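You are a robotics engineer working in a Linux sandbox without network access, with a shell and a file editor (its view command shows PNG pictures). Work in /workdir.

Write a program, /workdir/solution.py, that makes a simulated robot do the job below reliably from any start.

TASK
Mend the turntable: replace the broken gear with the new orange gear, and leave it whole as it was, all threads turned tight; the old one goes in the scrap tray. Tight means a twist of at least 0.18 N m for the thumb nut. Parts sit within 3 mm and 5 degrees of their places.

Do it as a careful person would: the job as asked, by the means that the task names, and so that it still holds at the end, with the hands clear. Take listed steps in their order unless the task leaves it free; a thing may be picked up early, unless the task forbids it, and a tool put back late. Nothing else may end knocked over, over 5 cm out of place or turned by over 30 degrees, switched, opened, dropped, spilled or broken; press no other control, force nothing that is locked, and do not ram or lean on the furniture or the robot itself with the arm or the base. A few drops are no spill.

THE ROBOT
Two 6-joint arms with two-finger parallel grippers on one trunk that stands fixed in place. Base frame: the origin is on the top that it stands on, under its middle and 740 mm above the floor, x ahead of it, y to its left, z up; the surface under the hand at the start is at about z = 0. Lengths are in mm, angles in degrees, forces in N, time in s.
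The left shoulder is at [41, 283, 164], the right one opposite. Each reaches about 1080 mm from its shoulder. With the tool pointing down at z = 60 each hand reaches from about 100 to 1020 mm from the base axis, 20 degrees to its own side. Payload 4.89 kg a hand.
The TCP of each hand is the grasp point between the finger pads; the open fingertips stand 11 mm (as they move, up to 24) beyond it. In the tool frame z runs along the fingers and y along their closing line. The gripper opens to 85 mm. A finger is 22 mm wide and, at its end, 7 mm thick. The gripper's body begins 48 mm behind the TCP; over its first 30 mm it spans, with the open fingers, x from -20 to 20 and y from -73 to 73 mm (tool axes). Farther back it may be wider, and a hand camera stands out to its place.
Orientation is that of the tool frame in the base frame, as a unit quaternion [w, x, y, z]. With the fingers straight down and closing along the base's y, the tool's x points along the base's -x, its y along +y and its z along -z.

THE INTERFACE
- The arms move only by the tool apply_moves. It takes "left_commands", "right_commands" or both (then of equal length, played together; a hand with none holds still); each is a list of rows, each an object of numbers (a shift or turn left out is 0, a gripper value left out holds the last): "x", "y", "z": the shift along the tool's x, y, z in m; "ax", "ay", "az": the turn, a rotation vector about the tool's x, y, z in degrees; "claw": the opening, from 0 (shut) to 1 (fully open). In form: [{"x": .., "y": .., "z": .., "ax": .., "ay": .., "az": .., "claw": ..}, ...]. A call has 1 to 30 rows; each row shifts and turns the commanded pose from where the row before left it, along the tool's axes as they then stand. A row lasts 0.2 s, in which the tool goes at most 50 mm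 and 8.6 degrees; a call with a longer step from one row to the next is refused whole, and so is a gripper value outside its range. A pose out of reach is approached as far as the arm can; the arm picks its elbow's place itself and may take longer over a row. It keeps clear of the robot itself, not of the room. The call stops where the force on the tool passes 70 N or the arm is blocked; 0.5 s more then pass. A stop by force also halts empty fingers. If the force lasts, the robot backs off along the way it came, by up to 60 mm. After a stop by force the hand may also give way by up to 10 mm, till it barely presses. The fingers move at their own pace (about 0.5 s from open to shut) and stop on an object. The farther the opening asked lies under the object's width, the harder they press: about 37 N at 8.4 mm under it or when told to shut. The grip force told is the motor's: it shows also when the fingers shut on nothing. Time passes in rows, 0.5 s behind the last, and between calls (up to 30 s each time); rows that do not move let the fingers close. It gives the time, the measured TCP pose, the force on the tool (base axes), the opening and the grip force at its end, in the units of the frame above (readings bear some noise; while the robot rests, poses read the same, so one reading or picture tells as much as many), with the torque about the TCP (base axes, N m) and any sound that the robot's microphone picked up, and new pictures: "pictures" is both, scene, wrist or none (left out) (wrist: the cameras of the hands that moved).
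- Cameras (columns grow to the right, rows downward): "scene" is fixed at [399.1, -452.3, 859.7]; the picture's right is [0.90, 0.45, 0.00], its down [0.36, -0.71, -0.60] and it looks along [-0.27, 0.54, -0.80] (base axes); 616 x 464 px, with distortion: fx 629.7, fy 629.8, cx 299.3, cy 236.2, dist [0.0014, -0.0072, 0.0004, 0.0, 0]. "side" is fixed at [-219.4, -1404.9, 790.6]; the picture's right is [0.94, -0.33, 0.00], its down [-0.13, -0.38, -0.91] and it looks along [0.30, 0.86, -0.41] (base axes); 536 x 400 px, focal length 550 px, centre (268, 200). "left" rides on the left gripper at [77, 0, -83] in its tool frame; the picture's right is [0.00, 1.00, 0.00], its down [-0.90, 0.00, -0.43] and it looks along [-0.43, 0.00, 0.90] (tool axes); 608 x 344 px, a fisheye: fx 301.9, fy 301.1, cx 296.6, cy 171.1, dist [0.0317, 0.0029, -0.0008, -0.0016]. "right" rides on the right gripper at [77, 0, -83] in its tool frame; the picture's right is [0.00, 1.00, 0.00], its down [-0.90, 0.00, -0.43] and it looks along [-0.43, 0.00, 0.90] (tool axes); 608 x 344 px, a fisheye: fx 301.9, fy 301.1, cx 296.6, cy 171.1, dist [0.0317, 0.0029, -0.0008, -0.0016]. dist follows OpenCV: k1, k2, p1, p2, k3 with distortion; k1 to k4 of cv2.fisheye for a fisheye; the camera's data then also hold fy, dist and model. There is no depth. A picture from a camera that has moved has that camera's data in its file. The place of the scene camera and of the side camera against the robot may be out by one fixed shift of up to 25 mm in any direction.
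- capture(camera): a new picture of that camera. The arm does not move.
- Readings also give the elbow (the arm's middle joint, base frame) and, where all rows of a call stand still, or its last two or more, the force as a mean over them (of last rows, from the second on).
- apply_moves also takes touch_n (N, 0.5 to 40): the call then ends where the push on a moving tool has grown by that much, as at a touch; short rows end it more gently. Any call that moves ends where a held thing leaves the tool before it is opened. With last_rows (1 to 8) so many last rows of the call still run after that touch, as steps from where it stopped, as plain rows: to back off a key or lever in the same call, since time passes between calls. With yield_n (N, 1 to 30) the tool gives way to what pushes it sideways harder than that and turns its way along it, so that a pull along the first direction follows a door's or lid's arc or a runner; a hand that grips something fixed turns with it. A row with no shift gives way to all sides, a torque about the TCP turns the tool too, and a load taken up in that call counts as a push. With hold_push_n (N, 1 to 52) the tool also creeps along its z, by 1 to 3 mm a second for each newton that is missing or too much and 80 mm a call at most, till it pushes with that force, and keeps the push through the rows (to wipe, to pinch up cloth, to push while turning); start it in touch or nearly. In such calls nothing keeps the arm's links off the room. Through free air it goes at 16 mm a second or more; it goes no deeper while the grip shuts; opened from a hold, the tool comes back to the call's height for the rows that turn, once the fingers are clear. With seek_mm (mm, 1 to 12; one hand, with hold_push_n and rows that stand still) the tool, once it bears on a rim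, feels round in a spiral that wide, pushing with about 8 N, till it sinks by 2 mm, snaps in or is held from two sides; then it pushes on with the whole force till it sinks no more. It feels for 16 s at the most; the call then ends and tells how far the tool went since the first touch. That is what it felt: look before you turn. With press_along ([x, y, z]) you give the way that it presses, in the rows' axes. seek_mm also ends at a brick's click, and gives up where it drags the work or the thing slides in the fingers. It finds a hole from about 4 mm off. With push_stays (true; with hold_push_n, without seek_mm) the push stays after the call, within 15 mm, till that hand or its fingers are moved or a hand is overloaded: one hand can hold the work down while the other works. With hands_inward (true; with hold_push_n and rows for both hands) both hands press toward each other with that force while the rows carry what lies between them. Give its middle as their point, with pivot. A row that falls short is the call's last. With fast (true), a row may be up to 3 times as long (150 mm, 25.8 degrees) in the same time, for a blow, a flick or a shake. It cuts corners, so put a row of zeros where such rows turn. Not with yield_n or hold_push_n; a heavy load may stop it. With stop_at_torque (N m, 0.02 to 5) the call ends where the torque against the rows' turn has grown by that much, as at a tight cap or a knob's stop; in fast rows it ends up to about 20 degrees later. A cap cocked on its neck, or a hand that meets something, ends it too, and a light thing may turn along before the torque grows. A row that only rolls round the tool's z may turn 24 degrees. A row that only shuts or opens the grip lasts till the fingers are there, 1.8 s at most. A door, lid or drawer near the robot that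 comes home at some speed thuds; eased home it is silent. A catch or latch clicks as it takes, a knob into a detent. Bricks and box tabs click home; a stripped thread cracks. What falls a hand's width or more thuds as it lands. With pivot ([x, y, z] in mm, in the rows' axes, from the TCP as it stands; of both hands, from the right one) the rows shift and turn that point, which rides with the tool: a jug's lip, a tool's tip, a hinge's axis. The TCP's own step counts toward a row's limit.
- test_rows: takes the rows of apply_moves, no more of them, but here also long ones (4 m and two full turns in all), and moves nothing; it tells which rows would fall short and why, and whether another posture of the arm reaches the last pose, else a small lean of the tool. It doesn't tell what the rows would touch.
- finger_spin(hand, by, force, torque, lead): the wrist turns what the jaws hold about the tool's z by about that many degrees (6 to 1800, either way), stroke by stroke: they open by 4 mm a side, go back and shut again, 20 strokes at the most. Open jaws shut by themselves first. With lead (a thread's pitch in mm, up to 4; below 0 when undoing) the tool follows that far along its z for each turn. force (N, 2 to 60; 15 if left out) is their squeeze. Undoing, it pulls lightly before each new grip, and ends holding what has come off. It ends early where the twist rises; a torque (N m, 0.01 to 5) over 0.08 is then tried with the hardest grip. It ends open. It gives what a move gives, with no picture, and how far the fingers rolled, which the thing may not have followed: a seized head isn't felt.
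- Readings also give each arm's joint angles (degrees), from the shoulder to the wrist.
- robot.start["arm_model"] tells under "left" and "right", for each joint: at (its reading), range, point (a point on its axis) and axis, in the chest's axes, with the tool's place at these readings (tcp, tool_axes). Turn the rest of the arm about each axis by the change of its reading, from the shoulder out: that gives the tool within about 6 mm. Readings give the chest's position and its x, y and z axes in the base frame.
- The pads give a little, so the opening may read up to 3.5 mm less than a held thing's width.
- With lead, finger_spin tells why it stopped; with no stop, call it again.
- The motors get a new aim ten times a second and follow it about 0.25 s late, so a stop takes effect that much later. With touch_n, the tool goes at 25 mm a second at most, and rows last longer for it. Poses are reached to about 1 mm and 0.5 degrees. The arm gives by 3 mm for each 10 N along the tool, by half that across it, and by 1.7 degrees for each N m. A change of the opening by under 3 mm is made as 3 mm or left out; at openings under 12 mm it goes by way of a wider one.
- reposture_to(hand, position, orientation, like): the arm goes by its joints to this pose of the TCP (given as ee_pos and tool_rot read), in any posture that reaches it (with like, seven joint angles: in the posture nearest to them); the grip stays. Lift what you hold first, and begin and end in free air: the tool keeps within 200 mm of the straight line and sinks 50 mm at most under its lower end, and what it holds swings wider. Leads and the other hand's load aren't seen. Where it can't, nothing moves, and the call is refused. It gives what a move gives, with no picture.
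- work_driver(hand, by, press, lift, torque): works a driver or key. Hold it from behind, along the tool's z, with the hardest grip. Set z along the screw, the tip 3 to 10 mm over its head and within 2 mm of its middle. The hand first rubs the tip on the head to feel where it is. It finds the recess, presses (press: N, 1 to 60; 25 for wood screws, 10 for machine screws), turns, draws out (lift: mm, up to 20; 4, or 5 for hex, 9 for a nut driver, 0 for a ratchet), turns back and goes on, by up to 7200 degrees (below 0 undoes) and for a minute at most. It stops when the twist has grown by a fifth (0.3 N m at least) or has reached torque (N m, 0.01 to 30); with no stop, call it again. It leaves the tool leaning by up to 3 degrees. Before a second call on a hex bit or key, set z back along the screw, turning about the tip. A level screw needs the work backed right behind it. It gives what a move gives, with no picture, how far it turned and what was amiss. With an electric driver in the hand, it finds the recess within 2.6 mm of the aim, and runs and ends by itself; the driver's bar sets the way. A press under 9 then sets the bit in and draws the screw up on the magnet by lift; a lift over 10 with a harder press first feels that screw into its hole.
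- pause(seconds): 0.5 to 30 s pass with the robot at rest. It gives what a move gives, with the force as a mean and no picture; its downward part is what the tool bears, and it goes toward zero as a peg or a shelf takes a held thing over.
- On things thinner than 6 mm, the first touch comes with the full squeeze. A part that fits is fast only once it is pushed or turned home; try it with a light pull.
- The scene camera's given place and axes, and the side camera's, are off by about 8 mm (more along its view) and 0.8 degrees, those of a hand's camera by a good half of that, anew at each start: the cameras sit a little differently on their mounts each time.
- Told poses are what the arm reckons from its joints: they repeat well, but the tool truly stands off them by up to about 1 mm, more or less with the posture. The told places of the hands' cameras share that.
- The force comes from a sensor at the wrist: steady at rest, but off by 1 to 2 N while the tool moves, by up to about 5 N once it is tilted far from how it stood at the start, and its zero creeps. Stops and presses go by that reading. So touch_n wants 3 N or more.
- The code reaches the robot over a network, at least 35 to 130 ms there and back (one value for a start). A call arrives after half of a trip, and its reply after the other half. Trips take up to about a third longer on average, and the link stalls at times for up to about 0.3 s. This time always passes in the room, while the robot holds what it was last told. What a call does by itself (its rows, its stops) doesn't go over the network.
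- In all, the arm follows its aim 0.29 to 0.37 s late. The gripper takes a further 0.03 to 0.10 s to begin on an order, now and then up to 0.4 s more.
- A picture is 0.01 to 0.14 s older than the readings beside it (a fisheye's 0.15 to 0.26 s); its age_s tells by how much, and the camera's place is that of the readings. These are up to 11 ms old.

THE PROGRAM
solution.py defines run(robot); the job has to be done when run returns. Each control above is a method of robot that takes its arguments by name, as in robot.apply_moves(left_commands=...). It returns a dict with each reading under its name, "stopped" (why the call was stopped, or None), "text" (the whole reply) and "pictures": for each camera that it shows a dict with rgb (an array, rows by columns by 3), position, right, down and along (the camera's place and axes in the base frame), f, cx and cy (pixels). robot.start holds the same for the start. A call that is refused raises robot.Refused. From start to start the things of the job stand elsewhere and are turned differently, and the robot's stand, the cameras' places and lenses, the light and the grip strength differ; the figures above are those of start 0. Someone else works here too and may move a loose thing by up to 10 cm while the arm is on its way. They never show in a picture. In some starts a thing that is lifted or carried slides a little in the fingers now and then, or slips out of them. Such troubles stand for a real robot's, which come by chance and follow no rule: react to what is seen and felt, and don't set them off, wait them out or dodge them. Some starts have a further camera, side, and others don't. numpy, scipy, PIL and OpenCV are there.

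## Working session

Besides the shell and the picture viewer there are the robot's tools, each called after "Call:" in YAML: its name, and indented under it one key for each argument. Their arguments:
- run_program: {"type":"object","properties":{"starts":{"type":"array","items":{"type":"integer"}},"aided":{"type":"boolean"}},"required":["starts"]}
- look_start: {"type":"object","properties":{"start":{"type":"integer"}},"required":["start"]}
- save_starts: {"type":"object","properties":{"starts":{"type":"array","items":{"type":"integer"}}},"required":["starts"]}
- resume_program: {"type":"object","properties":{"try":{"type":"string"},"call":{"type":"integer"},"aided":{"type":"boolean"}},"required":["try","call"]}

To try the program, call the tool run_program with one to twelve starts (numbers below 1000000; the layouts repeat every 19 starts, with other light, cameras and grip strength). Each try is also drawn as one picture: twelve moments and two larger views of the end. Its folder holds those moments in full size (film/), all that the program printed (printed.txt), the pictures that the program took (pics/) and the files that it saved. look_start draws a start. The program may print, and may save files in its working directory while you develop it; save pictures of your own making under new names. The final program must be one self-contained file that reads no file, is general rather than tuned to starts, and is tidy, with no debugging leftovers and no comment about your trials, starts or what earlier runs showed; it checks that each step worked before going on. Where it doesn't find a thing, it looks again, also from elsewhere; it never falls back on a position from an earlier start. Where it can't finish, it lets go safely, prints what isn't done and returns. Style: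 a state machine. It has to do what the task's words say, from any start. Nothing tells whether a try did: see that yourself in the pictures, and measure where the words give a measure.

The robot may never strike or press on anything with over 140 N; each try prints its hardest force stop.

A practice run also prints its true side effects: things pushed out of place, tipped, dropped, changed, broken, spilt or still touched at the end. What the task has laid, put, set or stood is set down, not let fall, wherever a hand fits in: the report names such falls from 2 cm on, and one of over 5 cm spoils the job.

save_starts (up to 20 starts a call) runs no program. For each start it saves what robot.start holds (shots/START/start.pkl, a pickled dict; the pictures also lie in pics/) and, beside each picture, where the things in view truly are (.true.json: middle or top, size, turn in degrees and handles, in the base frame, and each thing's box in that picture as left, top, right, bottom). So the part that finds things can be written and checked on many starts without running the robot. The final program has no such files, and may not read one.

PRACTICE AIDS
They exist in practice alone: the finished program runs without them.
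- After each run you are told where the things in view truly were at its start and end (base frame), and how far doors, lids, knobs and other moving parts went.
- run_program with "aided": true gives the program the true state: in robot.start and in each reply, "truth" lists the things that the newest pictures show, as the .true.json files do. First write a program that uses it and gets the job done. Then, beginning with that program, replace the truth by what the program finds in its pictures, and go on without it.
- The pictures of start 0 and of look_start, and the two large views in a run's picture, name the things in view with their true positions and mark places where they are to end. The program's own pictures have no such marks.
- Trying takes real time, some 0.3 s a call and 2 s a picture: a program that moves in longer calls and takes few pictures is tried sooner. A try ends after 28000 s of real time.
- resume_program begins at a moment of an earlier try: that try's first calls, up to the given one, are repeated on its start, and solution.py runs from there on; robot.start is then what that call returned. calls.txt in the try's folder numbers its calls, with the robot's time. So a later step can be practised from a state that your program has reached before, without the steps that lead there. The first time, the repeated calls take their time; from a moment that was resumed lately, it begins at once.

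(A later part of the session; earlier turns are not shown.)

```bash
cd /workdir/dev; cat p1_vision.py | sed -n 1,340p
```

```text
"""Mend the turntable: take it apart, swap the broken gear for the new one, put it together again.

Lengths are in mm and angles in degrees, in the robot's base frame unless said otherwise.
"""
import math
from dataclasses import dataclass, field
from itertools import combinations, product

import cv2
import numpy as np
from scipy import ndimage
from scipy.optimize import least_squares
from scipy.spatial import ConvexHull
from scipy.spatial.transform import Rotation

UP = np.array([0.0, 0.0, 1.0])

# The turntable, along its bridge from the middle of the housing (u) and above the table (z).
PLATE_HALF, PLATE_Z = (107.3, 49.8), 50.0
PINION_U, PIN_U, SHAFT_U, STUD_U = -43.2, -6.8, 40.0, 90.0
TEETH_Z, PIN_Z, STUD_Z, SHAFT_Z = 62.0, 87.0, 98.0, 120.0
PINION_TEETH, GEAR_TEETH, TEAL_TEETH = 10, 14, 18
BRIDGE_HALF = (104.0, 18.0)
DOT_RINGS, DOT_HEIGHT = (57.25, 40.3), 6.6
THREAD_PITCH, THREAD_START = 1.0, 6.5
TRAY_FLOOR = 4.0


# ---------------------------------------------------------------- geometry

def wrap(angle, period=360.0):
    return (angle + period / 2) % period - period / 2


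def turn(rotvec):
    return Rotation.from_rotvec(rotvec, degrees=True).as_matrix()


def heading(angle):
    return np.array([math.cos(math.radians(angle)), math.sin(math.radians(angle)), 0.0])


def bearing(vector):
    return math.degrees(math.atan2(vector[1], vector[0]))


def at_height(point, z):
    return np.array([point[0], point[1], z], float)


def leaning(axis, yaw):
    """The axes of a thing with this yaw that is tipped till its z lies along this axis."""
    return Rotation.align_vectors([axis], [UP])[0].as_matrix() @ turn(UP * yaw)


def apart(a, b):
    return math.hypot(a[0] - b[0], a[1] - b[1])


@dataclass
class Pose:
    """The middle of a thing's underside and its axes."""
    p: np.ndarray
    R: np.ndarray

    @classmethod
    def level(cls, point, yaw=0.0):
        return cls(np.array(point, float), turn(UP * yaw))

    @property
    def yaw(self):
        return bearing(self.R[:, 0])

    @property
    def tilt(self):
        return math.degrees(math.acos(np.clip(self.R[2, 2], -1, 1)))

    def at(self, local):
        return self.p + np.asarray(local, float) @ self.R.T

    def local(self, points):
        return (np.asarray(points, float) - self.p) @ self.R

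    def carry(self, inner):
        return Pose(self.at(inner.p), self.R @ inner.R)

    def relative(self, outer):
        return Pose(self.local(outer.p), self.R.T @ outer.R)


# An outline is an array of rows: a point on an edge and the edge's outward normal.

def circle(radius, z, u=0.0, count=36):
    normals = np.array([heading(a) for a in np.arange(count) * 360 / count])
    return np.hstack([normals * radius + [u, 0, z], normals])


def polygon(corners, z, spacing):
    rows = []
    for a, b in zip(corners, np.roll(corners, -1, axis=0)):
        side = np.subtract(b, a)
        count = max(4, int(np.hypot(*side) / spacing))
        normal = heading(bearing(side) - 90)
        rows += [[*(a + side * t), z, *normal] for t in (np.arange(count) + 1) / (count + 1)]
    return np.array(rows)


def rectangle(half, z, spacing):
    return polygon(np.array([(1, 1), (-1, 1), (-1, -1), (1, -1)]) * half, z, spacing)


PLATE_OUTLINE = rectangle(PLATE_HALF, PLATE_Z, 4.0)
HEX_OUTLINE = polygon(np.array([heading(30 + 60 * k)[:2] * 7.4 for k in range(6)]), 0.0, 1.0)
TRAY_OUTLINE = rectangle((54.5, 44.5), 22.0, 5.0)
PLATTER_DOTS = np.array([heading(30 * k + 15 * ring) * DOT_RINGS[ring] + UP * DOT_HEIGHT
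                         for ring in (0, 1) for k in range(12)])


# A solid is an array of points whose convex hull it is.

def cylinder(radius, bottom, top, u=0.0):
    return np.vstack([circle(radius, bottom, u, 24)[:, :3], circle(radius, top, u, 24)[:, :3], [u, 0, bottom]])


def block(half, bottom, top):
    return np.array([(x, y, z) for x in np.linspace(-half[0], half[0], 15) for y in (-half[1], 0, half[1])
                     for z in (bottom, top)])


@dataclass(eq=False)
class Part:
    """A loose part: its shape (widest solid first), its edges, its seat in the turntable and how it is gripped.

    The fingers take it where it is `width` across, with their tips `tip` above its underside.
    `missed` lists the grips that were tried on it since it was last held.
    """
    name: str
    colour: str
    solids: tuple
    outline: np.ndarray
    seat: tuple
    width: float
    tip: float
    underside: np.ndarray = None
    pose: Pose = None
    held: Pose = None
    astray: bool = False
    missed: list = field(default_factory=list)

    def __post_init__(self):
        self.points = np.vstack(self.solids)
        self.radius, self.height = self.points[:, 0].max(), self.points[:, 2].max()
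        self.waist = UP * (self.solids[0][:, 2].min() + self.solids[0][:, 2].max()) / 2


def make_gear(name, colour):
    outline = np.vstack([circle(11.1, 26.0), circle(4.0, 26.0, count=24)])
    underside = np.vstack([circle(17.5, 0.0), circle(4.0, 0.0, count=24)])
    return Part(name, colour, (cylinder(22.5, 0, 12), cylinder(11.0, 12, 26)), outline,
                (PIN_U, 0.0, PLATE_Z), 22.0, 14.0, underside)


def make_nut(name, u):
    outline = np.vstack([circle(12.8, 16.0), circle(3.0, 16.0, count=20)])
    underside = np.vstack([circle(12.8, 4.0), circle(9.0, 0.0, count=24), circle(3.0, 0.0, count=20)])
    return Part(name, 'brass', (cylinder(13.0, 4, 16), cylinder(9.0, 0, 4)), outline, (u, 0.0, 86.0), 26.0, 2.0,
                underside)


def make_bridge():
    holes = [circle(r, 9.0, u, n) for r, u, n in
             ((3.3, -STUD_U, 12), (4.0, PIN_U, 20), (11.0, SHAFT_U, 28), (3.3, STUD_U, 12))]
    outline = np.vstack([rectangle(BRIDGE_HALF, 9.0, 5.0), *holes])
    return Part('bridge', 'blue', (block(BRIDGE_HALF, 0, 9),), outline, (0.0, 0.0, 77.0), 36.0, 1.2)


def make_platter():
    return Part('platter', 'black', (cylinder(68.0, 0, 7), cylinder(23.0, 7, 25)), circle(68.0, 7.0),
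                (SHAFT_U, 0.0, 107.0), 46.0, 10.0)


def fingertip(opening):
    """How far the fingertips stand beyond the TCP at this opening."""
    swing = math.asin((37.0 - (85.0 - opening) / 2) / 57.5)
    return 11.0 + 57.5 * (math.cos(swing) - 0.766)


# ---------------------------------------------------------------- pictures

class View:
    """A picture of a hand's fisheye camera, with the tool's pose and opening when it was taken."""

    def __init__(self, picture, tool, opening, mount):
        self.rgb = picture['rgb'].astype(np.float32)
        self.focal = np.array([picture['f'], picture.get('fy', picture['f'])])
        self.centre = np.array([picture['cx'], picture['cy']])
        self.dist = np.array(picture.get('dist', np.zeros(4)), float)[:4]
        self.told = Pose(tool.p, np.column_stack([picture['right'], picture['down'], picture['along']]))
        self.tool, self.opening = tool, opening
        self.correct(np.append(self.told.local(picture['position']), np.zeros(3)) if mount is None else mount)

    def correct(self, mount):
        """Set the camera's place from the TCP and its turn from the told axes, both in those axes."""
        self.mount, self.camera = mount, self.told.carry(Pose(mount[:3], turn(mount[3:])))
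        return self

    def stretch(self, angle):
        return 1 + angle ** 2 * np.polyval(self.dist[::-1], angle ** 2)

    def project(self, points):
        c = self.camera.local(points)
        off_axis = np.hypot(c[..., 0], c[..., 1]) + 1e-9
        angle = np.minimum(np.arctan2(off_axis, c[..., 2]), 1.5)
        return c[..., :2] * (angle * self.stretch(angle) / off_axis)[..., None] * self.focal + self.centre

    def rays(self, pixels):
        flat = (pixels - self.centre) / self.focal
        angle = bent = np.hypot(flat[..., 0], flat[..., 1])[..., None] + 1e-9
        for _ in range(6):
            angle = bent / self.stretch(angle)
        return np.concatenate([flat * np.sin(angle) / bent, np.cos(angle)], -1) @ self.camera.R.T

    def on_plane(self, pixels, z):
        rays = self.rays(pixels)
        return self.camera.p + rays * ((z - self.camera.p[2]) / rays[..., 2:])

    def colours(self, points):
        """The colours seen at a two-dimensional array of points."""
        pixels = self.project(points).astype(np.float32)
        return cv2.remap(self.rgb, pixels, None, cv2.INTER_LINEAR, borderMode=cv2.BORDER_REPLICATE)

    def shows(self, points):
        """Which points lie in the picture and not behind the fingers."""
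        pixels = self.project(points)
        seen = np.all((pixels > 4) & (pixels < np.array(self.rgb.shape[1::-1]) - 5), axis=-1)
        eye, local = self.tool.local(self.camera.p), self.tool.local(points)
        for x in (13.0, 0.0, -13.0):
            share = (eye[0] - x) / np.maximum(eye[0] - local[..., 0], 1e-6)
            crossing = eye + (local - eye) * share[..., None]
            rise = fingertip(self.opening) + 2 - crossing[..., 2]
            out = np.abs(crossing[..., 1]) - self.opening / 2
            seen &= ~((share < 1.02) & (rise > 0) & (out > -1.5) & (out < 11 + 0.9 * rise))
        return seen


class Grid:
    """A level grid of points around a middle, to turn pictures into plans."""

    def __init__(self, middle, half, cell):
        self.cell = cell
        x, y = (np.arange(-h, h + cell / 2, cell) + m for h, m in zip(np.broadcast_to(half, 2), middle))
        self.points = np.stack([*np.meshgrid(x, y, indexing='ij'), np.zeros((len(x), len(y)))], -1)

    def at(self, z):
        return self.points + UP * z

    def read(self, plan, points):
        index = (np.asarray(points)[..., :2] - self.points[0, 0, :2]) / self.cell
        return ndimage.map_coordinates(plan, np.moveaxis(index, -1, 0), order=1, mode='constant')


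def is_colour(rgb, name):
    """Sort pixels by their ratios of red and blue to green, which shade changes little."""
    rgb = np.maximum(rgb, 0) + 6.0
    red, blue = np.log(rgb[..., 0] / rgb[..., 1]), np.log(rgb[..., 2] / rgb[..., 1])
    plain = (np.abs(red) < 0.17) & (np.abs(blue) < 0.22) & (red + blue > -0.2)
    bright = rgb.mean(-1)
    return {
        'mat': (red < -0.08) & (blue < -0.05) & (red + blue < -0.2) & (red - blue > -0.4) & (red - blue < 0.25),
        'teal': (red < -0.3) & (red - blue < -0.35) & (blue < 0.15),
        'blue': (blue > 0.22) & (blue - red > 0.4),
        'brass': (blue < -0.38) & (red > -0.02) & (red < 0.43) & (red + 0.55 * blue < 0),
        'orange': (red > 0.33) & (blue < -0.25) & (red + 0.45 * blue > 0.05),
        'red': (red > 0.33) & (blue > -0.22),
        'grey': plain,
        'black': plain & (bright < 95),
        'paper': (np.abs(red) < 0.15) & (blue > -0.3) & (blue < 0.12) & (red > -0.07) & (bright > 90),
    }[name]


# ---------------------------------------------------------------- fitting outlines

def placed(outline, pose):
    return pose.at(outline[:, :3]), outline[:, 3:] @ pose.R.T


def sweep(view, outline, pose, span, turns=(0.0,), cell=1.0):
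    """The pose near this one at which the outline lies best on steps in colour."""
    shifts = Grid((0, 0), span, cell).points.reshape(-1, 1, 3)
    best = (-1.0, pose)
    for angle in turns:
        turned = Pose(pose.p, turn(UP * angle) @ pose.R)
        points, normals = placed(outline, turned)
        seen = view.shows(points)
        if not seen.any():
            continue
        points, normals = points[seen] + shifts, normals[seen] * cell
        steps = np.linalg.norm(view.colours(points + normals) - view.colours(points - normals), axis=-1)
        score = np.sqrt(np.minimum(steps, 120)).mean(1)
        if score.max() > best[0]:
            best = (score.max(), Pose(pose.p + shifts[score.argmax(), 0], turned.R))
    return best[1]


def trace(view, points, normals, reach):
    """How far along each normal the strongest step in colour lies, and whether it is a clear one."""
    spacing = 0.15
    offsets = np.arange(-reach - 1.2, reach + 1.2, spacing)
    strip = view.colours(points[:, None] + offsets[:, None] * normals[:, None])
    slope = np.linalg.norm(ndimage.gaussian_filter1d(strip, 0.4 / spacing, axis=1, order=1), axis=-1) / spacing
    peak = np.where(np.abs(offsets) <= reach, slope, 0).argmax(1).clip(1, len(offsets) - 2)
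    before, top, after = (slope[np.arange(len(peak)), peak + k] for k in (-1, 0, 1))
    nudge = np.clip(0.5 * (after - before) / np.maximum(2 * top - before - after, 1e-6), -1, 1)
    return offsets[peak] + nudge * spacing, (top > 5) & (top >= before) & (top >= after)


def fit_outline(views, outline, pose, shifts, turns=(), reaches=(2.5, 1.5, 1.0)):
    """Refine a pose along the given shifts and about the given axes.

    Returns the pose and the share of the visible outline that then lies on edges.
    """
    shifts, turns = np.reshape(shifts, (-1, 3)), np.reshape(turns, (-1, 3))

    def moved(x):
        return Pose(pose.p + x[:len(shifts)] @ shifts, turn(x[len(shifts):] @ turns) @ pose.R)

    x, share = np.zeros(len(shifts) + len(turns)), 0.0
    for reach in reaches:
        local, planes, levels, visible = [], [], [], 0
        points, normals = placed(outline, moved(x))
        for view in views:
            seen = view.shows(points)
            if not seen.any():
                continue
            offsets, clear = trace(view, points[seen], normals[seen], reach)
            edge = (points[seen] + offsets[:, None] * normals[seen])[clear]
            plane = np.cross(edge - view.camera.p, np.cross(moved(x).R[:, 2], normals[seen][clear]))
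            plane /= np.linalg.norm(plane, axis=1, keepdims=True)
            local.append(outline[seen][clear, :3])
            planes.append(plane)
```

```bash
cd /workdir; for s in 63 66 64 57; do echo "=== $s"; grep -E "INJECT|STRAY|PRINT|stray_grip|lies_well" runs/018_start$s/log.txt | cut -c1-200 | head -60; done
```

```text
=== 63
INJECT near nut (192.00,56.17,58.14)
PRINT take off the near nut: the near nut slipped from the fingers
STRAY near nut calls 97 105 est (219.41,35.75,7.89) tilt 2 true [([219.0, 35.0, 8.0], 0)] cpu 7
  lies_well near nut => True
INJECT broken gear (370.82,-124.00,73.80)
PRINT scrap the broken gear: the broken gear slipped from the fingers
STRAY broken gear calls 196 212 est (332.08,-87.25,16.79) tilt 128 true [([332.0, -89.0, 16.0], 127)] cpu 18
  lies_well broken gear => False
  stray_grip right broken gear => None
STRAY broken gear calls 216 224 est (323.25,-90.92,16.08) tilt 141 true [([323.0, -91.0, 17.0], 140)] cpu 19
  lies_well broken gear => False
  stray_grip right broken gear => G[(328.44,-100.73,35.98) -62.12 (22.10,11.69,0.00) 44.76]
STRAY broken gear calls 238 265 est (440.99,-240.73,15.42) tilt 113 true [([441.0, -242.0, 16.0], 117)] cpu 30
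  lies_well broken gear => False
  stray_grip right broken gear => None
STRAY broken gear calls 269 277 est (444.82,-242.29,16.10) tilt 113 true [([445.0, -244.0, 16.0], 117)] cpu 35
  lies_well broken gear => False
  stray_grip right broken gear => None
STRAY broken gear calls 281 289 est (427.95,-245.75,17.57) tilt 125 true [([427.0, -247.0, 16.0], 131)] cpu 38
  lies_well broken gear => False
  stray_grip right broken gear => None
STRAY broken gear calls 293 301 est (428.37,-246.81,16.08) tilt 131 true [([427.0, -247.0, 16.0], 131)] cpu 39
  lies_well broken gear => False
  stray_grip right broken gear => None
PRINT scrap the broken gear: the broken gear does not come to lie upright
STRAY broken gear calls 305 313 est (427.82,-245.54,17.63) tilt 125 true [([427.0, -247.0, 16.0], 131)] cpu 44
  lies_well broken gear => False
  stray_grip right broken gear => None
STRAY broken gear calls 317 325 est (427.64,-245.46,17.62) tilt 125 true [([427.0, -247.0, 16.0], 131)] cpu 49
  lies_well broken gear => False
  stray_grip right broken gear => None
STRAY broken gear calls 329 337 est (428.31,-246.63,15.84) tilt 132 true [([427.0, -247.0, 16.0], 131)] cpu 51
  lies_well broken gear => False
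  stray_grip right broken gear => None
STRAY broken gear calls 341 349 est (428.42,-246.67,16.14) tilt 131 true [([427.0, -247.0, 16.0], 131)] cpu 52
  lies_well broken gear => False
  stray_grip right broken gear => None
STRAY broken gear calls 353 361 est (428.05,-246.83,16.20) tilt 131 true [([427.0, -247.0, 16.0], 131)] cpu 54
  lies_well broken gear => False
  stray_grip right broken gear => None
STRAY broken gear calls 365 373 est (427.67,-245.63,17.69) tilt 125 true [([427.0, -247.0, 16.0], 131)] cpu 58
  lies_well broken gear => False
  stray_grip right broken gear => None
PRINT scrap the broken gear: the broken gear does not come to lie upright
STRAY broken gear calls 377 385 est (427.92,-245.98,17.52) tilt 125 true [([427.0, -247.0, 16.0], 131)] cpu 62
  lies_well broken gear => False
  stray_grip right broken gear => None
STRAY broken gear calls 389 397 est (428.19,-247.01,16.12) tilt 132 true [([427.0, -247.0, 16.0], 131)] cpu 64
  lies_well broken gear => False
  stray_grip right broken gear => None
STRAY broken gear calls 401 409 est (427.85,-245.71,17.73) tilt 124 true [([427.0, -247.0, 16.0], 131)] cpu 68
  lies_well broken gear => False
  stray_grip right broken gear => None
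STRAY broken gear calls 413 421 est (427.77,-245.79,17.51) tilt 125 true [([427.0, -247.0, 16.0], 131)] cpu 73
  lies_well broken gear => False
  stray_grip right broken gear => None
STRAY broken gear calls 425 433 est (428.05,-246.90,16.00) tilt 133 true [([427.0, -247.0, 16.0], 131)] cpu 74
  lies_well broken gear => False
  stray_grip right broken gear => None
STRAY broken gear calls 437 445 est (427.79,-245.86,17.73) tilt 124 true [([427.0, -247.0, 16.0], 131)] cpu 79
=== 66
  lies_well new gear => True
  lies_well new gear => True
INJECT new gear (231.57,96.76,171.20)
PRINT fit the new gear: the new gear slipped from the fingers
STRAY new gear calls 212 228 est (325.26,154.57,13.40) tilt 1 true [([326.0, 154.0, 13.0], 0)] cpu 13
  lies_well new gear => True
  lies_well new gear => True
  lies_well new gear => True
  lies_well bridge => True
  lies_well bridge => True
INJECT bridge (231.75,-24.56,155.87)
PRINT fit the bridge: the bridge slipped from the fingers
STRAY bridge calls 271 287 est (238.26,-49.21,67.99) tilt 89 true [([238.0, -49.0, 68.0], 90)] cpu 21
  lies_well bridge => False
  stray_grip right bridge => None
PRINT fit the bridge: the bridge cannot be gripped
STRAY bridge calls 287 295 est (238.16,-49.07,68.43) tilt 89 true [([238.0, -49.0, 68.0], 90)] cpu 22
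  lies_well bridge => False
  stray_grip right bridge => None
PRINT fit the bridge: the bridge cannot be gripped
STRAY bridge calls 295 303 est (238.52,-48.81,68.10) tilt 90 true [([238.0, -49.0, 68.0], 90)] cpu 24
  lies_well bridge => False
  stray_grip right bridge => None
PRINT fit the bridge: the bridge cannot be gripped
STRAY bridge calls 303 311 est (238.32,-49.11,68.17) tilt 90 true [([238.0, -49.0, 68.0], 90)] cpu 26
  lies_well bridge => False
  stray_grip right bridge => None
PRINT fit the bridge: the bridge cannot be gripped
STRAY bridge calls 311 319 est (238.30,-49.17,68.18) tilt 90 true [([238.0, -49.0, 68.0], 90)] cpu 28
  lies_well bridge => False
  stray_grip right bridge => None
PRINT fit the bridge: the bridge cannot be gripped
STRAY bridge calls 319 327 est (238.23,-49.14,68.32) tilt 89 true [([238.0, -49.0, 68.0], 90)] cpu 30
  lies_well bridge => False
  stray_grip right bridge => None
PRINT fit the bridge: the bridge cannot be gripped
STRAY bridge calls 327 335 est (238.46,-48.78,67.94) tilt 90 true [([238.0, -49.0, 68.0], 90)] cpu 32
  lies_well bridge => False
  stray_grip right bridge => None
PRINT fit the bridge: the bridge cannot be gripped
PRINT not done: fit the bridge, fit the far nut, fit the near nut, fit the platter
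=== 64
INJECT near nut (164.84,136.60,71.78)
PRINT take off the near nut: the near nut slipped from the fingers
STRAY near nut calls 95 103 est (187.64,120.15,8.56) tilt 1 true [([188.0, 120.0, 8.0], 0)] cpu 7
  lies_well near nut => True
PRINT take off the far nut: the far nut slipped from the fingers
STRAY far nut calls 152 168 est (80.12,287.35,12.95) tilt 89 true [([81.0, 287.0, 12.0], 90)] cpu 13
  lies_well far nut => False
  stray_grip right far nut => G[(72.11,282.06,29.29) 33.48 (13.79,-20.85,-0.00) 25.82]
PRINT take off the far nut: the fingers did not get down beside the far nut
STRAY far nut calls 175 184 est (79.86,287.76,13.04) tilt 88 true [([81.0, 287.0, 12.0], 90)] cpu 16
  lies_well far nut => False
  stray_grip right far nut => G[(82.36,280.14,29.77) 122.58 (21.07,13.46,-0.00) 16.68]
PRINT take off the far nut: the far nut slipped from the fingers
PRINT take off the far nut: the right hand did not get to [139. 172. 160.]
STRAY far nut calls 197 205 est (149.01,159.32,8.27) tilt 1 true [([150.0, 159.0, 8.0], 0)] cpu 18
  lies_well far nut => True
INJECT bridge (408.11,224.19,56.40)
PRINT take off the bridge: the bridge slipped from the fingers
STRAY bridge calls 223 231 est (378.53,207.23,4.61) tilt 0 true [([379.0, 207.0, 5.0], 0)] cpu 21
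  lies_well bridge => False
  stray_grip right bridge => G[(377.81,292.23,25.28) 90.49 (0.00,0.00,0.00) 36.00]
STRAY bridge calls 245 254 est (407.42,224.16,4.64) tilt 0 true [([408.0, 224.0, 5.0], 0)] cpu 24
  lies_well bridge => True
INJECT broken gear (417.39,-166.69,73.25)
PRINT scrap the broken gear: the broken gear slipped from the fingers
STRAY broken gear calls 272 280 est (406.15,-147.51,25.06) tilt 29 true [([406.0, -148.0, 25.0], 30)] cpu 26
  lies_well broken gear => True
  lies_well new gear => True
  lies_well new gear => True
  lies_well bridge => True
  lies_well bridge => True
INJECT bridge (314.99,174.73,157.37)
PRINT fit the bridge: the bridge slipped from the fingers
STRAY bridge calls 324 340 est (369.10,185.79,4.56) tilt 0 true [([370.0, 185.0, 5.0], 180)] cpu 35
  lies_well bridge => False
  stray_grip right bridge => G[(368.68,270.79,25.28) 90.30 (0.00,0.00,0.00) 36.00]
STRAY bridge calls 352 361 est (407.99,223.95,4.61) tilt 0 true [([409.0, 223.0, 5.0], 180)] cpu 39
  lies_well bridge => True
  lies_well bridge => True
  lies_well bridge => True
  lies_well far nut => True
  lies_well far nut => True
  lies_well near nut => True
  lies_well near nut => True
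  lies_well platter => True
  lies_well platter => True
=== 57
INJECT platter (293.64,-167.66,146.20)
PRINT take off the platter: the platter slipped from the fingers
STRAY platter calls 42 58 est (290.86,-154.70,39.64) tilt 26 true [([291.0, -155.0, 40.0], 26)] cpu 9
  lies_well platter => False
  stray_grip right platter => G[(296.32,-161.57,57.86) -45.63 (20.24,15.91,0.63) 46.00]
STRAY platter calls 71 80 est (311.71,-219.96,12.62) tilt 0 true [([311.0, -220.0, 13.0], 0)] cpu 12
  lies_well platter => True
INJECT broken gear (154.17,-204.10,72.90)
PRINT scrap the broken gear: the broken gear slipped from the fingers
STRAY broken gear calls 225 233 est (119.29,-223.56,18.71) tilt 172 true [([119.0, -223.0, 18.0], 172)] cpu 19
  lies_well broken gear => True
  lies_well new gear => True
  lies_well new gear => True
  lies_well bridge => True
  lies_well bridge => True
INJECT bridge (217.15,233.43,94.03)
PRINT fit the bridge: the bridge slipped from the fingers
STRAY bridge calls 281 297 est (217.32,258.76,4.90) tilt 0 true [([217.0, 259.0, 5.0], 0)] cpu 26
  lies_well bridge => True
  lies_well bridge => True
  lies_well bridge => True
  lies_well far nut => True
  lies_well far nut => True
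  lies_well near nut => True
  lies_well near nut => True
  lies_well platter => True
  lies_well platter => True
```

```bash
cd /workdir; ls runs/018_start63 | head -30; ls runs/018_start63/film; grep -n "STATE\|parking" runs/018_start63/log.txt | cut -c1-200 | head -20; awk '/calls 216 224/{f=1} f{print; n++} n>70{exit}' runs/018_start63/log.txt | cut -c1-220
```

```text
calls.txt
film
film.png
log.txt
pics
printed.txt
solution.py
state_004.pkl
state_018.pkl
state_026.pkl
state_047.pkl
state_105.pkl
state_156.pkl
state_178.pkl
strays.pkl
views.pkl
00_0s.png
01_57s.png
02_113s.png
03_165s.png
04_268s.png
05_414s.png
06_647s.png
07_849s.png
08_1050s.png
09_1233s.png
10_1529s.png
11_1827s.png
5:STATE find the turntable call 4 t 9.2 housing None cpu 0
15:STATE map the table call 18 t 32.8 housing P(320.4,50.5,0.0 y90.0 t0.0) cpu 1
26:STATE take off the platter call 26 t 53.1 housing P(320.4,50.5,0.0 y90.0 t0.0) cpu 3
29:  parking_place right platter => P(192.0,248.0,0.0 y90.0 t0.0)
55:STATE take off the near nut call 47 t 90.3 housing P(320.4,50.9,0.0 y90.1 t0.0) cpu 4
58:  parking_place right near nut => P(192.0,56.0,0.0 y90.1 t0.0)
130:STATE take off the near nut call 105 t 218.0 housing P(320.4,51.0,0.0 y90.2 t0.0) cpu 7
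132:STATE take off the far nut call 105 t 218.0 housing P(320.4,51.0,0.0 y90.2 t0.0) cpu 7
135:  parking_place right far nut => P(192.0,104.0,0.0 y90.2 t0.0)
201:STATE take off the bridge call 156 t 326.4 housing P(320.4,50.9,0.0 y90.2 t0.0) cpu 8
204:  parking_place right bridge => P(192.0,-76.0,0.0 y120.2 t0.0)
229:STATE scrap the broken gear call 178 t 366.0 housing P(320.2,51.0,0.0 y90.4 t0.0) cpu 9
STRAY broken gear calls 216 224 est (323.25,-90.92,16.08) tilt 141 true [([323.0, -91.0, 17.0], 140)] cpu 19
  lies_well broken gear => False
  stray_grip right broken gear => G[(328.44,-100.73,35.98) -62.12 (22.10,11.69,0.00) 44.76]
  #225 472.4 r n30 334.2 -112.3 77.4 y-62.3 f -0.1 -0.1 0.4 mz 0.02 w 63.2 g0   
  #226 474.0 r n4 333.5 -111.3 73.0 y-62.1 f -1.0 -0.6 -0.6 mz -0.08 w 63.2 g0   
  #227 474.9 r n1 333.9 -112.1 62.4 y-62.1 f -1.0 -0.7 0.1 mz -0.09 w 63.2 g0   
  #228 476.5 r n4 334.4 -111.4 62.3 y-62.0 f -0.9 -0.7 -0.0 mz -0.08 w 63.2 g0   
  #229 478.4 r n1 328.2 -100.8 36.2 y-62.0 f -0.9 -0.8 0.4 mz -0.06 w 63.2 g0 {'touch_n': 6}  
  #230 479.9 r n3 328.3 -100.9 36.5 y-62.0 f -1.0 -0.8 0.8 mz -0.08 w 46.8 g33   
  #231 481.3 r n1 331.1 -106.3 50.5 y-62.0 f -1.2 -0.5 -0.6 mz -0.1 w 46.8 g32 {'touch_n': 10}  
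     inhand broken gear (0.96,-0.17,23.06) dyaw 71 tilt 140
  #232 482.7 r n3 331.2 -106.7 60.2 y-62.0 f -1.0 -0.2 -0.7 mz -0.09 w 46.8 g32 {'touch_n': 10}  
     inhand broken gear (1.45,-0.07,22.96) dyaw 71 tilt 140
  #233 485.2 r n1 331.5 -106.4 70.3 y-62.0 f -0.7 -0.3 -0.3 mz -0.07 w 46.8 g33   
     inhand broken gear (1.29,-0.48,23.00) dyaw 71 tilt 140
  #234 490.2 r n21 455.2 -265.8 64.5 y-40.6 f -2.1 0.3 -0.7 mz -0.14 w 46.8 g33   
     inhand broken gear (1.27,-0.07,22.88) dyaw 85 tilt 100
  #235 491.1 r n1 455.3 -265.8 54.9 y-40.6 f -1.9 0.1 -0.3 mz -0.15 w 46.8 g32   
     inhand broken gear (1.89,-0.09,22.69) dyaw 85 tilt 100
  #236 493.1 r n1 455.5 -265.8 30.3 y-40.6 f -2.6 0.1 2.0 mz -0.2 w 46.8 g32 {'touch_n': 3.5}  STOP the force on the tool 
     inhand broken gear (1.57,-0.25,23.00) dyaw 85 tilt 100
  #237 494.3 r n1 455.5 -265.8 30.3 y-40.6 f -2.1 0.1 0.1 mz -0.17 w 60.8 g0   
  #238 495.2 r n1 455.4 -265.8 66.2 y-40.7 f -1.9 0.1 -0.7 mz -0.17 w 60.8 g0   
  #239 496.4 r n1 455.4 -265.8 74.5 y-40.6 f -2.5 -0.1 -0.4 mz -0.23 w 60.8 g0   
  #240 502.1 r n25 482.9 -210.2 200.0 y-130.3 f -0.3 -0.2 -0.3 mz -0.01 w 85.2 g0   
  #242 506.1 r n15 398.7 -216.9 200.4 y-40.4 f -0.2 -0.5 -0.4 mz -0.01 w 85.2 g0   
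  #244 510.1 r n15 404.9 -301.5 200.0 y49.3 f -0.7 -0.2 -0.2 mz 0.0 w 85.2 g0   
  #246 514.0 r n15 489.6 -294.9 200.2 y-220.3 f -0.7 -0.1 0.0 mz 0.0 w 85.2 g0   
  find_bores [V241 V243 V245 V247] grey => [(450.07,-249.40,24.02) (102.65,-373.62,23.53) (309.68,-3.18,58.41) (303.29,39.52,33.54)]
  fit_at_bore [V241 V243 V245 V247] broken gear (450.07,-249.40,24.02) => [P(449.1,-249.8,21.3 y-2.8 t178.4) 0.31]
  fit_at_bore [V241 V243 V245 V247] broken gear (309.68,-3.18,58.41) => [P(503.7,-137.2,274.3 y80.4 t71.8) 0.63]
  #248 517.3 r n9 508.5 -139.0 200.7 y-207.7 f -0.1 0.1 -0.1 mz 0.02 w 85.2 g0   
  #250 521.3 r n15 481.3 -193.3 199.4 y62.5 f -0.6 -0.2 -0.2 mz -0.01 w 85.2 g0   
  #252 525.3 r n15 455.8 -112.0 199.4 y-27.5 f -0.1 -0.1 -0.5 mz 0.0 w 85.2 g0   
  #254 529.3 r n15 508.6 -138.9 199.5 y-117.6 f -0.5 -0.2 -0.3 mz -0.01 w 85.2 g0   
  find_bores [V249 V251 V253 V255] grey => [(449.49,-249.71,21.56) (572.57,-116.31,117.82) (579.42,-92.79,118.10) (384.99,-6.01,127.62)]
  fit_at_bore [V249 V251 V253 V255] broken gear (449.49,-249.71,21.56) => [P(448.2,-249.3,22.4 y3.5 t154.8) 0.30]
  fit_at_bore [V249 V251 V253 V255] broken gear (572.57,-116.31,117.82) => [P(594.6,-117.3,103.9 y0.5 t59.7) 0.42]
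  fit_at_bore [V249 V251 V253 V255] broken gear (579.42,-92.79,118.10) => [P(568.5,-93.0,94.1 y-0.0 t25.4) 0.37]
  fit_at_bore [V249 V251 V253 V255] broken gear (384.99,-6.01,127.62) => [P(384.5,-3.3,125.4 y8.6 t162.2) 0.39]
  carve [S249 S251 S253 S255] broken gear (508.94,-139.41,276.14) fn => [(443.11,-243.02,18.96) (486.81,-176.04,120.31) (673.01,-255.02,130.64) (599.14,-207.66,85.81)]
  fit_silhouettes [S249 S251 S253 S255] broken gear (443.11,-243.02,18.96) => [P(449.1,-249.1,25.1 y-172.7 t112.9) 0.73]
  #256 537.1 r n18 329.8 -260.4 378.9 y-0.0 f -0.3 -0.4 -0.2 mz 0.0 w 85.2 g0   
  spot_part V257 broken gear (329.80,-260.40) 520 => [P(444.7,-240.8,0.0 y45.0 t0.0)]
  #258 542.3 r n20 482.5 -194.1 200.6 y-128.2 f -0.2 -0.2 -0.0 mz 0.01 w 85.2 g0   
  #260 546.3 r n15 397.5 -203.1 200.5 y-38.4 f -0.3 -0.1 -0.3 mz -0.01 w 85.2 g0   
  #262 550.3 r n15 407.6 -287.6 199.9 y51.8 f -0.4 -0.2 -0.4 mz 0.0 w 85.2 g0   
  #264 554.3 r n15 491.4 -277.5 200.3 y-218.3 f -0.6 -0.3 -0.2 mz -0.01 w 85.2 g0   
  find_bores [V259 V261 V263 V265] grey => [(449.72,-250.30,21.39) (102.96,-373.77,23.64)]
  fit_at_bore [V259 V261 V263 V265] broken gear (449.72,-250.30,21.39) => [P(448.4,-248.8,19.3 y-4.4 t168.5) 0.35]
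  carve [S259 S261 S263 S265] broken gear (444.68,-240.78,0.00) fn => [(429.87,-247.18,20.81) (490.21,-125.75,85.31) (550.17,-203.24,100.75) (480.28,-200.25,116.57)]
  fit_silhouettes [S259 S261 S263 S265] broken gear (429.87,-247.18,20.81) => [P(449.2,-249.4,20.6 y-52.4 t113.4) 0.89]
STRAY broken gear calls 238 265 est (440.99,-240.73,15.42) tilt 113 true [([441.0, -242.0, 16.0], 117)] cpu 30
  lies_well broken gear => False
  stray_grip right broken gear => None
  #266 561.1 r n18 437.1 -245.3 135.2 y0.2 f -0.2 -0.8 -0.5 mz 0.0 w 0.0 g26   
  #267 565.0 r n2 437.8 -245.1 66.2 y0.3 f -0.9 -0.4 0.8 mz 0.01 w 0.0 g27 {'touch_n': 4}  STOP the force on the tool 
  #268 567.7 r n10 387.6 -245.1 54.4 y0.3 f 0.0 -0.3 -0.3 mz 0.0 w 0.0 g27 {'hold_push_n': 5}  
  #269 569.2 r n3 387.3 -245.6 160.0 y0.3 f -0.3 -0.1 -0.6 mz -0.01 w 0.0 g27   
  #270 574.1 r n20 483.9 -199.1 200.8 y-129.3 f -0.7 -0.6 -0.5 mz 0.0 w 85.2 g0   
  #272 578.1 r n15 398.1 -207.3 198.9 y-39.3 f -0.4 -0.4 -0.2 mz 0.02 w 85.2 g0   
  #274 582.1 r n15 408.1 -291.8 201.0 y51.0 f -0.8 -0.4 -0.2 mz -0.01 w 85.2 g0   
  #276 586.1 r n15 492.1 -283.0 199.8 y-219.3 f -0.8 -0.8 -0.2 mz 0.01 w 85.2 g0   
  find_bores [V271 V273 V275 V277] grey => [(453.65,-251.38,23.55) (369.41,-39.46,119.97) (369.94,-12.91,106.45)]
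  fit_at_bore [V271 V273 V275 V277] broken gear (453.65,-251.38,23.55) => [P(452.6,-251.5,20.6 y0.5 t169.9) 0.31]
  fit_at_bore [V271 V273 V275 V277] broken gear (369.41,-39.46,119.97) => [P(369.4,-39.5,94.0 y0.0 t0.0) 0.00]
  fit_at_bore [V271 V273 V275 V277] broken gear (369.94,-12.91,106.45) => [P(369.9,-12.9,80.4 y0.0 t0.0) 0.00]
  carve [S271 S273 S275 S277] broken gear (445.42,-245.37,18.20) fn => [(551.54,-204.55,98.81) (488.65,-128.83,85.85) (482.31,-205.46,115.20) (429.43,-248.94,25.39)]
  fit_silhouettes [S271 S273 S275 S277] broken gear (551.54,-204.55,98.81) => [None 0.00]
  fit_silhouettes [S271 S273 S275 S277] broken gear (488.65,-128.83,85.85) => [None 0.00]
  fit_silhouettes [S271 S273 S275 S277] broken gear (482.31,-205.46,115.20) => [P(466.8,-214.1,120.2 y-32.4 t118.0) 0.31]
```

```bash
cd /workdir/dev; sed -n 340,671p p1_vision.py
```

```text
            planes.append(plane)
            levels.append(plane @ view.camera.p)
            visible += seen.sum()
        if sum(map(len, local)) < 12:
            return pose, 0.0
        local, planes, levels = map(np.concatenate, (local, planes, levels))

        def misses(x):
            return (moved(x).at(local) * planes).sum(1) - levels

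        x = least_squares(lambda x: np.append(misses(x), 0.02 * x), x, loss='cauchy', f_scale=0.15 * reach).x
        share = np.count_nonzero(np.abs(misses(x)) < 0.45) / visible
    return moved(x), share


LEVEL = np.eye(3)[:2]


def tooth_phase(view, centre, teeth, radii, colour):
    """The bearing of one of a gear's teeth, and how clearly they show (0 to 1)."""
    angles = np.arange(0, 360, 1.0)
    ring = centre + np.array([[heading(a) * r for a in angles] for r in np.linspace(*radii, 4)])
    tooth = is_colour(view.colours(ring), colour).mean(0)
    seen = view.shows(ring).all(0)
    if seen.sum() < 90:
        return 0.0, 0.0
    wave = np.mean((tooth[seen] - tooth[seen].mean()) * np.exp(1j * teeth * np.radians(angles[seen])))
    return math.degrees(np.angle(wave)) / teeth, abs(wave) * math.pi


# ---------------------------------------------------------------- the platter's dots

def disc_kernel(size):
    return cv2.getStructuringElement(cv2.MORPH_ELLIPSE, (size, size))


def spot_centres(lift, mask):
    """The pixel centres of a mask's small round patches, weighted by how far they stand out."""
    count, labels, boxes, _ = cv2.connectedComponentsWithStats(mask.astype(np.uint8))
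    centres = []
    for label in range(1, count):
        x, y, w, h, area = boxes[label]
        inside = min(x, y, mask.shape[1] - x - w, mask.shape[0] - y - h) >= 3
        if inside and 6 <= area <= 500 and area > 0.5 * w * h and max(w, h) < 3 * min(w, h):
            box = np.s_[y - 2:y + h + 2, x - 2:x + w + 2]
            weight = np.clip(2 * lift[box] / np.percentile(lift[box][labels[box] == label], 80) - 0.5, 0, 1)
            rows, columns = np.mgrid[box]
            centres.append([np.average(columns, weights=weight), np.average(rows, weights=weight)])
    return np.reshape(centres, (-1, 2))


def find_dots(view):
    """Small bright spots on a dark ground."""
    grey = view.rgb.mean(-1)
    ground = cv2.morphologyEx(cv2.GaussianBlur(grey, (0, 0), 1.0), cv2.MORPH_OPEN, disc_kernel(27))
    return spot_centres(grey - ground, (grey - ground > 35) & (ground < 105))


def match_dots(view, pixels, pose, tolerance):
    """Pairs of a seen dot's pixel and the platter's dot that it is."""
    rays = view.rays(pixels)
    towards = pose.at(PLATTER_DOTS) - view.camera.p
    gaps = np.linalg.norm(np.cross(rays[:, None], towards[None]), axis=-1)
    if not len(pixels):
        return pixels, PLATTER_DOTS[:0]
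    near = gaps.min(0) < tolerance
    return pixels[gaps.argmin(0)[near]], PLATTER_DOTS[near]


def fit_dots(view, pose, shifts, turns, tolerance=4.0):
    """Refine the platter's pose from its dots. Returns the pose and how many dots agree."""
    shifts, turns, pixels = np.reshape(shifts, (-1, 3)), np.reshape(turns, (-1, 3)), find_dots(view)

    def moved(x):
        return Pose(pose.p + x[:len(shifts)] @ shifts, turn(x[len(shifts):] @ turns) @ pose.R)

    x = np.zeros(len(shifts) + len(turns))
    for gate in (tolerance, 3.0):
        seen, dots = match_dots(view, pixels, moved(x), gate)
        if len(seen) < 6:
            return pose, 0
        x = least_squares(lambda x: (view.project(moved(x).at(dots)) - seen).ravel(), x,
                          loss='soft_l1', f_scale=0.5).x
    return moved(x), len(match_dots(view, pixels, moved(x), 1.2)[0])


def spot_platter(view, z):
    """The platter's pose if it lies level at about this height in the picture, else None."""
    pixels = find_dots(view)
    pixels = pixels[view.rays(pixels)[:, 2] < -0.3]
    spots = view.on_plane(pixels, z + DOT_HEIGHT)
    best = (9, None)
    for i, j in zip(*np.nonzero(np.triu(np.linalg.norm(spots[:, None] - spots, axis=-1) < 33, 1))):
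        chord = spots[j] - spots[i]
        if np.linalg.norm(chord) < 26.5:
            continue
        for side in (-90, 90):
            middle = (spots[i] + spots[j]) / 2 + heading(bearing(chord) + side) * DOT_RINGS[0] * 0.966
            pose = Pose.level(at_height(middle, z), wrap(bearing(spots[i] - middle), 30))
            count = np.count_nonzero(np.linalg.norm(pose.at(PLATTER_DOTS)[:, None] - spots, axis=-1).min(1) < 5)
            if count > best[0]:
                best = (count, pose)
    if best[1] is None:
        return None
    return fit_dots(view, best[1], LEVEL, UP, 6.0)[0]


def calibrate(views, z):
    """The hand camera's mounting error and the platter's pose, from several pictures of it."""
    found = [(view, spot_platter(view, z)) for view in views]
    found = [(view, pose) for view, pose in found if pose is not None]
    if len(found) < 5:
        return None
    yaw = found[-1][1].yaw
    pairs = [(view, *match_dots(view, find_dots(view), Pose.level(pose.p, yaw + wrap(pose.yaw - yaw, 30)), 4.0))
             for view, pose in found]

    def misses(x):
        pose = Pose.level(at_height(x, z), x[2])
        return np.concatenate([(view.correct(x[3:]).project(pose.at(dots)) - seen).ravel()
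                               for view, seen, dots in pairs])

    start = np.array([*found[-1][1].p[:2], yaw, *views[0].mount])
    x = least_squares(misses, start, loss='soft_l1', f_scale=0.3).x
    if np.median(np.abs(misses(x))) > 0.5:
        return None
    return x[3:], Pose.level(at_height(x, z), x[2])


# ---------------------------------------------------------------- loose things on the table

def blobs(view, colour, z, middle, span, areas):
    """Patches of one colour at a height, as (pose along the patch, length, width, share of mat around it)."""
    grid = Grid(middle, span, 1.5)
    points = grid.at(z)
    rgb = view.colours(points)
    seen = view.shows(points) & (np.linalg.norm(points - view.camera.p, axis=-1) < 2.3 * (view.camera.p[2] - z))
    mask = ndimage.binary_closing(is_colour(rgb, colour) & seen, iterations=2)
    labels, _ = ndimage.label(ndimage.binary_opening(ndimage.binary_fill_holes(mask), iterations=2))
    mat, found = is_colour(rgb, 'mat') | is_colour(rgb, 'red'), []
    for label, size in enumerate(np.bincount(labels.ravel())):
        if label and areas[0] <= size * grid.cell ** 2 <= areas[1]:
            patch = labels == label
            centre, sides, angle = cv2.minAreaRect(points[patch][:, :2].astype(np.float32))
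            gap = ndimage.distance_transform_edt(~patch) * grid.cell
            around = (gap > 5) & (gap < 16) & seen
            pose = Pose.level(at_height(centre, 0), angle + 90 * (sides[1] > sides[0]))
            found.append((pose, max(sides), min(sides), mat[around].mean() if around.any() else 0.0))
    return found


def spot_part(view, part, middle, span):
    """Rough poses of what looks like this part lying on the mat."""
    if part.name == 'platter':
        pose = spot_platter(view, 0.0)
        return [] if pose is None else [pose]
    if part.name == 'bridge':
        return [pose for pose, length, width, mat in blobs(view, 'blue', 7.0, middle, span, (4000, 12000))
                if 150 < length < 240 and width < 60 and mat > 0.3]
    disc = math.pi * part.radius ** 2
    return [pose for pose, length, width, mat in blobs(view, part.colour, 9.0, middle, span, (0.5 * disc, 3 * disc))
            if length < 2 * part.radius + 35 and width > 1.3 * part.radius and mat > 0.4]


def spot_tray(view, middle, span):
    return [pose for pose, length, width, _ in blobs(view, 'red', 16.0, middle, span, (7000, 16000))
            if 100 < length < 150 and 80 < width < 125]


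def refine_part(view, part, pose):
    """The exact pose of a level part from a rough one, and how well it fits (0 to 1)."""
    if part.name == 'platter':
        pose, count = fit_dots(view, pose, LEVEL, UP)
        return pose, count / 20
    if part.name == 'bridge':
        ways = [Pose.level(pose.p, pose.yaw + flip) for flip in (0, 180)]
        ways = [sweep(view, part.outline, way, 6, np.arange(-2, 2.5)) for way in ways]
        return max((fit_outline([view], part.outline, way, LEVEL, UP) for way in ways), key=lambda fit: fit[1])
    return fit_outline([view], part.outline, sweep(view, part.outline, pose, 7, cell=0.7), LEVEL, (), (1.5, 1.0))


def shows_shaft_hole(view, bridge):
    """Whether the bridge's big hole shows where this pose has it; its long edges look alike all along."""
    spots = [[(SHAFT_U + u, v, z) for v in (-2, 0, 2)] for u, z in ((-14.5, 9.0), (0.0, 4.5), (14.5, 9.0))]
    rgb = view.colours(bridge.at(spots)).mean(1) + 6.0
    before, hole, after = np.log(rgb[:, 2] / rgb[:, 1])
    return min(before, after) > hole + 0.15


# ---------------------------------------------------------------- parts that lie anyhow

ANYHOW = np.eye(3), np.eye(3)
WIDE_REACHES = 3.0, 2.0, 1.2, 1.0


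def find_bores(views, colour):
    """Places where the pictures agree on a dark spot with this colour around it, the clearest first."""
    sights = []
    for view in views:
        grey = view.rgb.mean(-1)
        ground = cv2.morphologyEx(cv2.GaussianBlur(grey, (0, 0), 1.0), cv2.MORPH_CLOSE, disc_kernel(19))
        sights.append((view, view.rays(spot_centres(ground - grey, grey < 0.55 * ground))))
    bores = []
    for (one, rays), (other, others) in combinations(sights, 2):
        between, across = other.camera.p - one.camera.p, np.cross(rays[:, None], others)
        size = np.linalg.norm(across, axis=-1) + 1e-9
        lengths = (np.cross(between, others) * across).sum(-1) / size ** 2
        points = (one.camera.p + rays[:, None] * lengths[..., None])[np.abs(across @ between) < 1.5 * size]
        for point in points[(points[:, 2] > 10) & (points[:, 2] < 135)]:
            rings = point + np.array([circle(radius, 0.0, count=12)[:, :3] for radius in (1.5, 6.5)])
            rgb = np.array([view.colours(rings) for view in views])
            darkness = 1 - rgb[:, 0].mean((1, 2)) / (rgb[:, 1].mean(-1).min(-1) + 1)
            if np.median(is_colour(rgb[:, 1], colour).mean(1)) > 0.45:
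                bores.append((np.maximum(darkness, 0).sum(), point))
    bores = [point for _, point in sorted(bores, key=lambda bore: -bore[0])]
    return [bore for i, bore in enumerate(bores) if all(np.linalg.norm(bore - other) > 4 for other in bores[:i])]


def fit_at_bore(views, part, bore):
    """The pose of a nut or gear that shows one of its faces around this bore, and how well it fits."""
    fits = []
    for tip in 25 * np.vstack([np.zeros(3), LEVEL, -LEVEL]):
        top, bottom = turn(tip), turn(tip) @ turn([180, 0, 0])
        fits += [fit_outline(views, part.outline, Pose(bore - top[:, 2] * part.height, top), *ANYHOW, WIDE_REACHES),
                 fit_outline(views, part.underside, Pose(bore, bottom), *ANYHOW, WIDE_REACHES)]
    return max(fits, key=lambda fit: fit[1])


class Silhouette:
    """The patches of a part's colour in a picture, without those of known things of the same colour."""

    def __init__(self, view, part, lookalikes):
        self.view, self.part = view, part
        pixels = np.moveaxis(np.indices(view.rgb.shape[1::-1], float), 0, -1).swapaxes(0, 1)
        unsure = (~view.shows(view.camera.p + view.rays(pixels) * 400)).astype(np.uint8)
        for solid in lookalikes:
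            cv2.fillConvexPoly(unsure, cv2.convexHull(view.project(solid).round().astype(np.int32)), 1)
        self.unsure = ndimage.binary_dilation(unsure, iterations=3)
        mask = ndimage.binary_opening(is_colour(view.rgb, part.colour) & ~self.unsure)
        disc = disc_kernel(15 if 'gear' in part.name else 3)
        self.mask = ndimage.binary_fill_holes(cv2.morphologyEx(mask.astype(np.uint8), cv2.MORPH_CLOSE, disc))
        self.eye = self.distance = self.rim = None

    def covers(self, points):
        pixels = self.view.project(points)
        return ndimage.map_coordinates(self.mask, [pixels[..., 1], pixels[..., 0]], order=0)

    def flat(self, points):
        local = self.eye.local(points)
        return local[:, :2] * self.distance / local[:, 2:]

    def face(self, middle):
        """Trace the rim of the patches around a point, as seen in a plane across the line of sight."""
        camera = self.view.camera
        sight = middle - camera.p
        self.distance = np.linalg.norm(sight)
        self.eye = Pose(camera.p, leaning(sight, 0.0))
        sure = ~ndimage.binary_dilation(self.unsure, iterations=2)
        rims = [np.zeros((0, 2))]
        for contour in cv2.findContours(self.mask.astype(np.uint8), cv2.RETR_EXTERNAL, cv2.CHAIN_APPROX_NONE)[0]:
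            pixels = contour[:, 0]
            rim = self.flat(camera.p + self.view.rays(pixels.astype(float)))
            if len(rim) > 20 and np.linalg.norm(rim.mean(0)) < self.part.radius + 10:
                rims.append(rim[sure[pixels[:, 1], pixels[:, 0]]][::1 + len(rim) // 100])
        self.rim = np.vstack(rims)

    def misses(self, pose):
        """How far each point of the rim lies outside the part at this pose."""
        gaps = []
        for solid in self.part.solids:
            hull = cv2.convexHull(self.flat(pose.at(solid)).astype(np.float32), returnPoints=False)[:, 0]
            corners = self.flat(pose.at(solid[hull]))
            normals = (np.roll(corners, -1, axis=0) - corners)[:, ::-1] * [1, -1]
            normals /= np.linalg.norm(normals, axis=1, keepdims=True) + 1e-9
            gaps.append((self.rim @ normals.T - (corners * normals).sum(1)).max(1))
        return np.min(gaps, axis=0) + 0.4


def carve(silhouettes, part, near, possible):
    """The middles of lumps of possible space, about as big as the part, that most silhouettes cover."""
    space = np.stack([Grid(near[:2], 170, 3.0).at(z) for z in np.arange(2, 135, 3.0)])
    votes = sum(silhouette.covers(space).astype(int) for silhouette in silhouettes) * possible(space[0])
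    middles = []
    for needed in range(len(silhouettes), 1, -1):
        labels, _ = ndimage.label(votes >= needed)
        sizes = np.bincount(labels.ravel())
        for label in np.argsort(-sizes)[1:12]:
            middle = space[labels == label].mean(0)
            if 80 <= sizes[label] <= part.radius ** 3 and all(apart(middle, other) > part.radius for other in middles):
                middles.append(middle)
    return middles[:4]


def fit_silhouettes(silhouettes, part, middle):
    """The pose at which a part casts these silhouettes, and the share of their rims that it explains."""
    for silhouette in silhouettes:
        silhouette.face(middle)
    if sum(len(silhouette.rim) for silhouette in silhouettes) < 40:
        return None, 0.0

    def posed(x, axes):
        axes = turn(x[3:]) @ axes
        return Pose(middle + x[:3] - axes @ part.waist, axes)

    def misses(x, axes):
        pose = posed(x, axes)
        sunk = min(pose.at(part.points)[:, 2].min(), 0.0)
        return np.concatenate([*(silhouette.misses(pose) for silhouette in silhouettes), np.full(30, sunk), 0.002 * x])

    tilts = (0, 35) if part.radius > 50 else (0, 45, 90, 135, 180)
    starts = [turn(UP * yaw) @ turn([0, tilt, 0]) for tilt in tilts for yaw in range(0, 360, 45)]
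    scale = np.array([1, 1, 1, *[57 / part.radius] * 3])
    fits = [(least_squares(misses, np.zeros(6), args=(axes,), loss='cauchy', f_scale=3.0, x_scale=3 * scale,
                           max_nfev=12), axes) for axes in starts]
    fits = [(least_squares(misses, fit.x, args=(axes,), loss='cauchy', f_scale=0.7, x_scale=scale, max_nfev=25), axes)
            for fit, axes in sorted(fits, key=lambda pair: pair[0].cost)[:12]]
    fit, axes = min(fits, key=lambda pair: pair[0].cost)
    return posed(fit.x, axes), np.mean(np.abs(fit.fun[:-36]) < 1.5)


def fit_face(views, part, pose):
    """Refine a flat part's pose by the face that shows. A platter without dots lies upside down."""
    over = Pose(2 * part.waist, turn([180, 0, 0]))
    up = pose if pose.tilt < 90 else pose.carry(over)
    if part.name == 'bridge':
        found, share = max((fit_outline(views, part.outline, up.carry(Pose.level(np.zeros(3), yaw)), *ANYHOW,
                                        WIDE_REACHES) for yaw in (0, 180)), key=lambda fit: fit[1])
        return found if share > 0.5 else up
    found, count = max((fit_dots(view, start.carry(Pose.level(np.zeros(3), yaw)), *ANYHOW, 6.0)
                        for view, start, yaw in product(views, (up, up.carry(over)), (0, 10, 20))
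                        if start.local(view.camera.p)[2] > 0), key=lambda fit: fit[1], default=(up, 0))
    return found if count >= 9 else up.carry(over)
```

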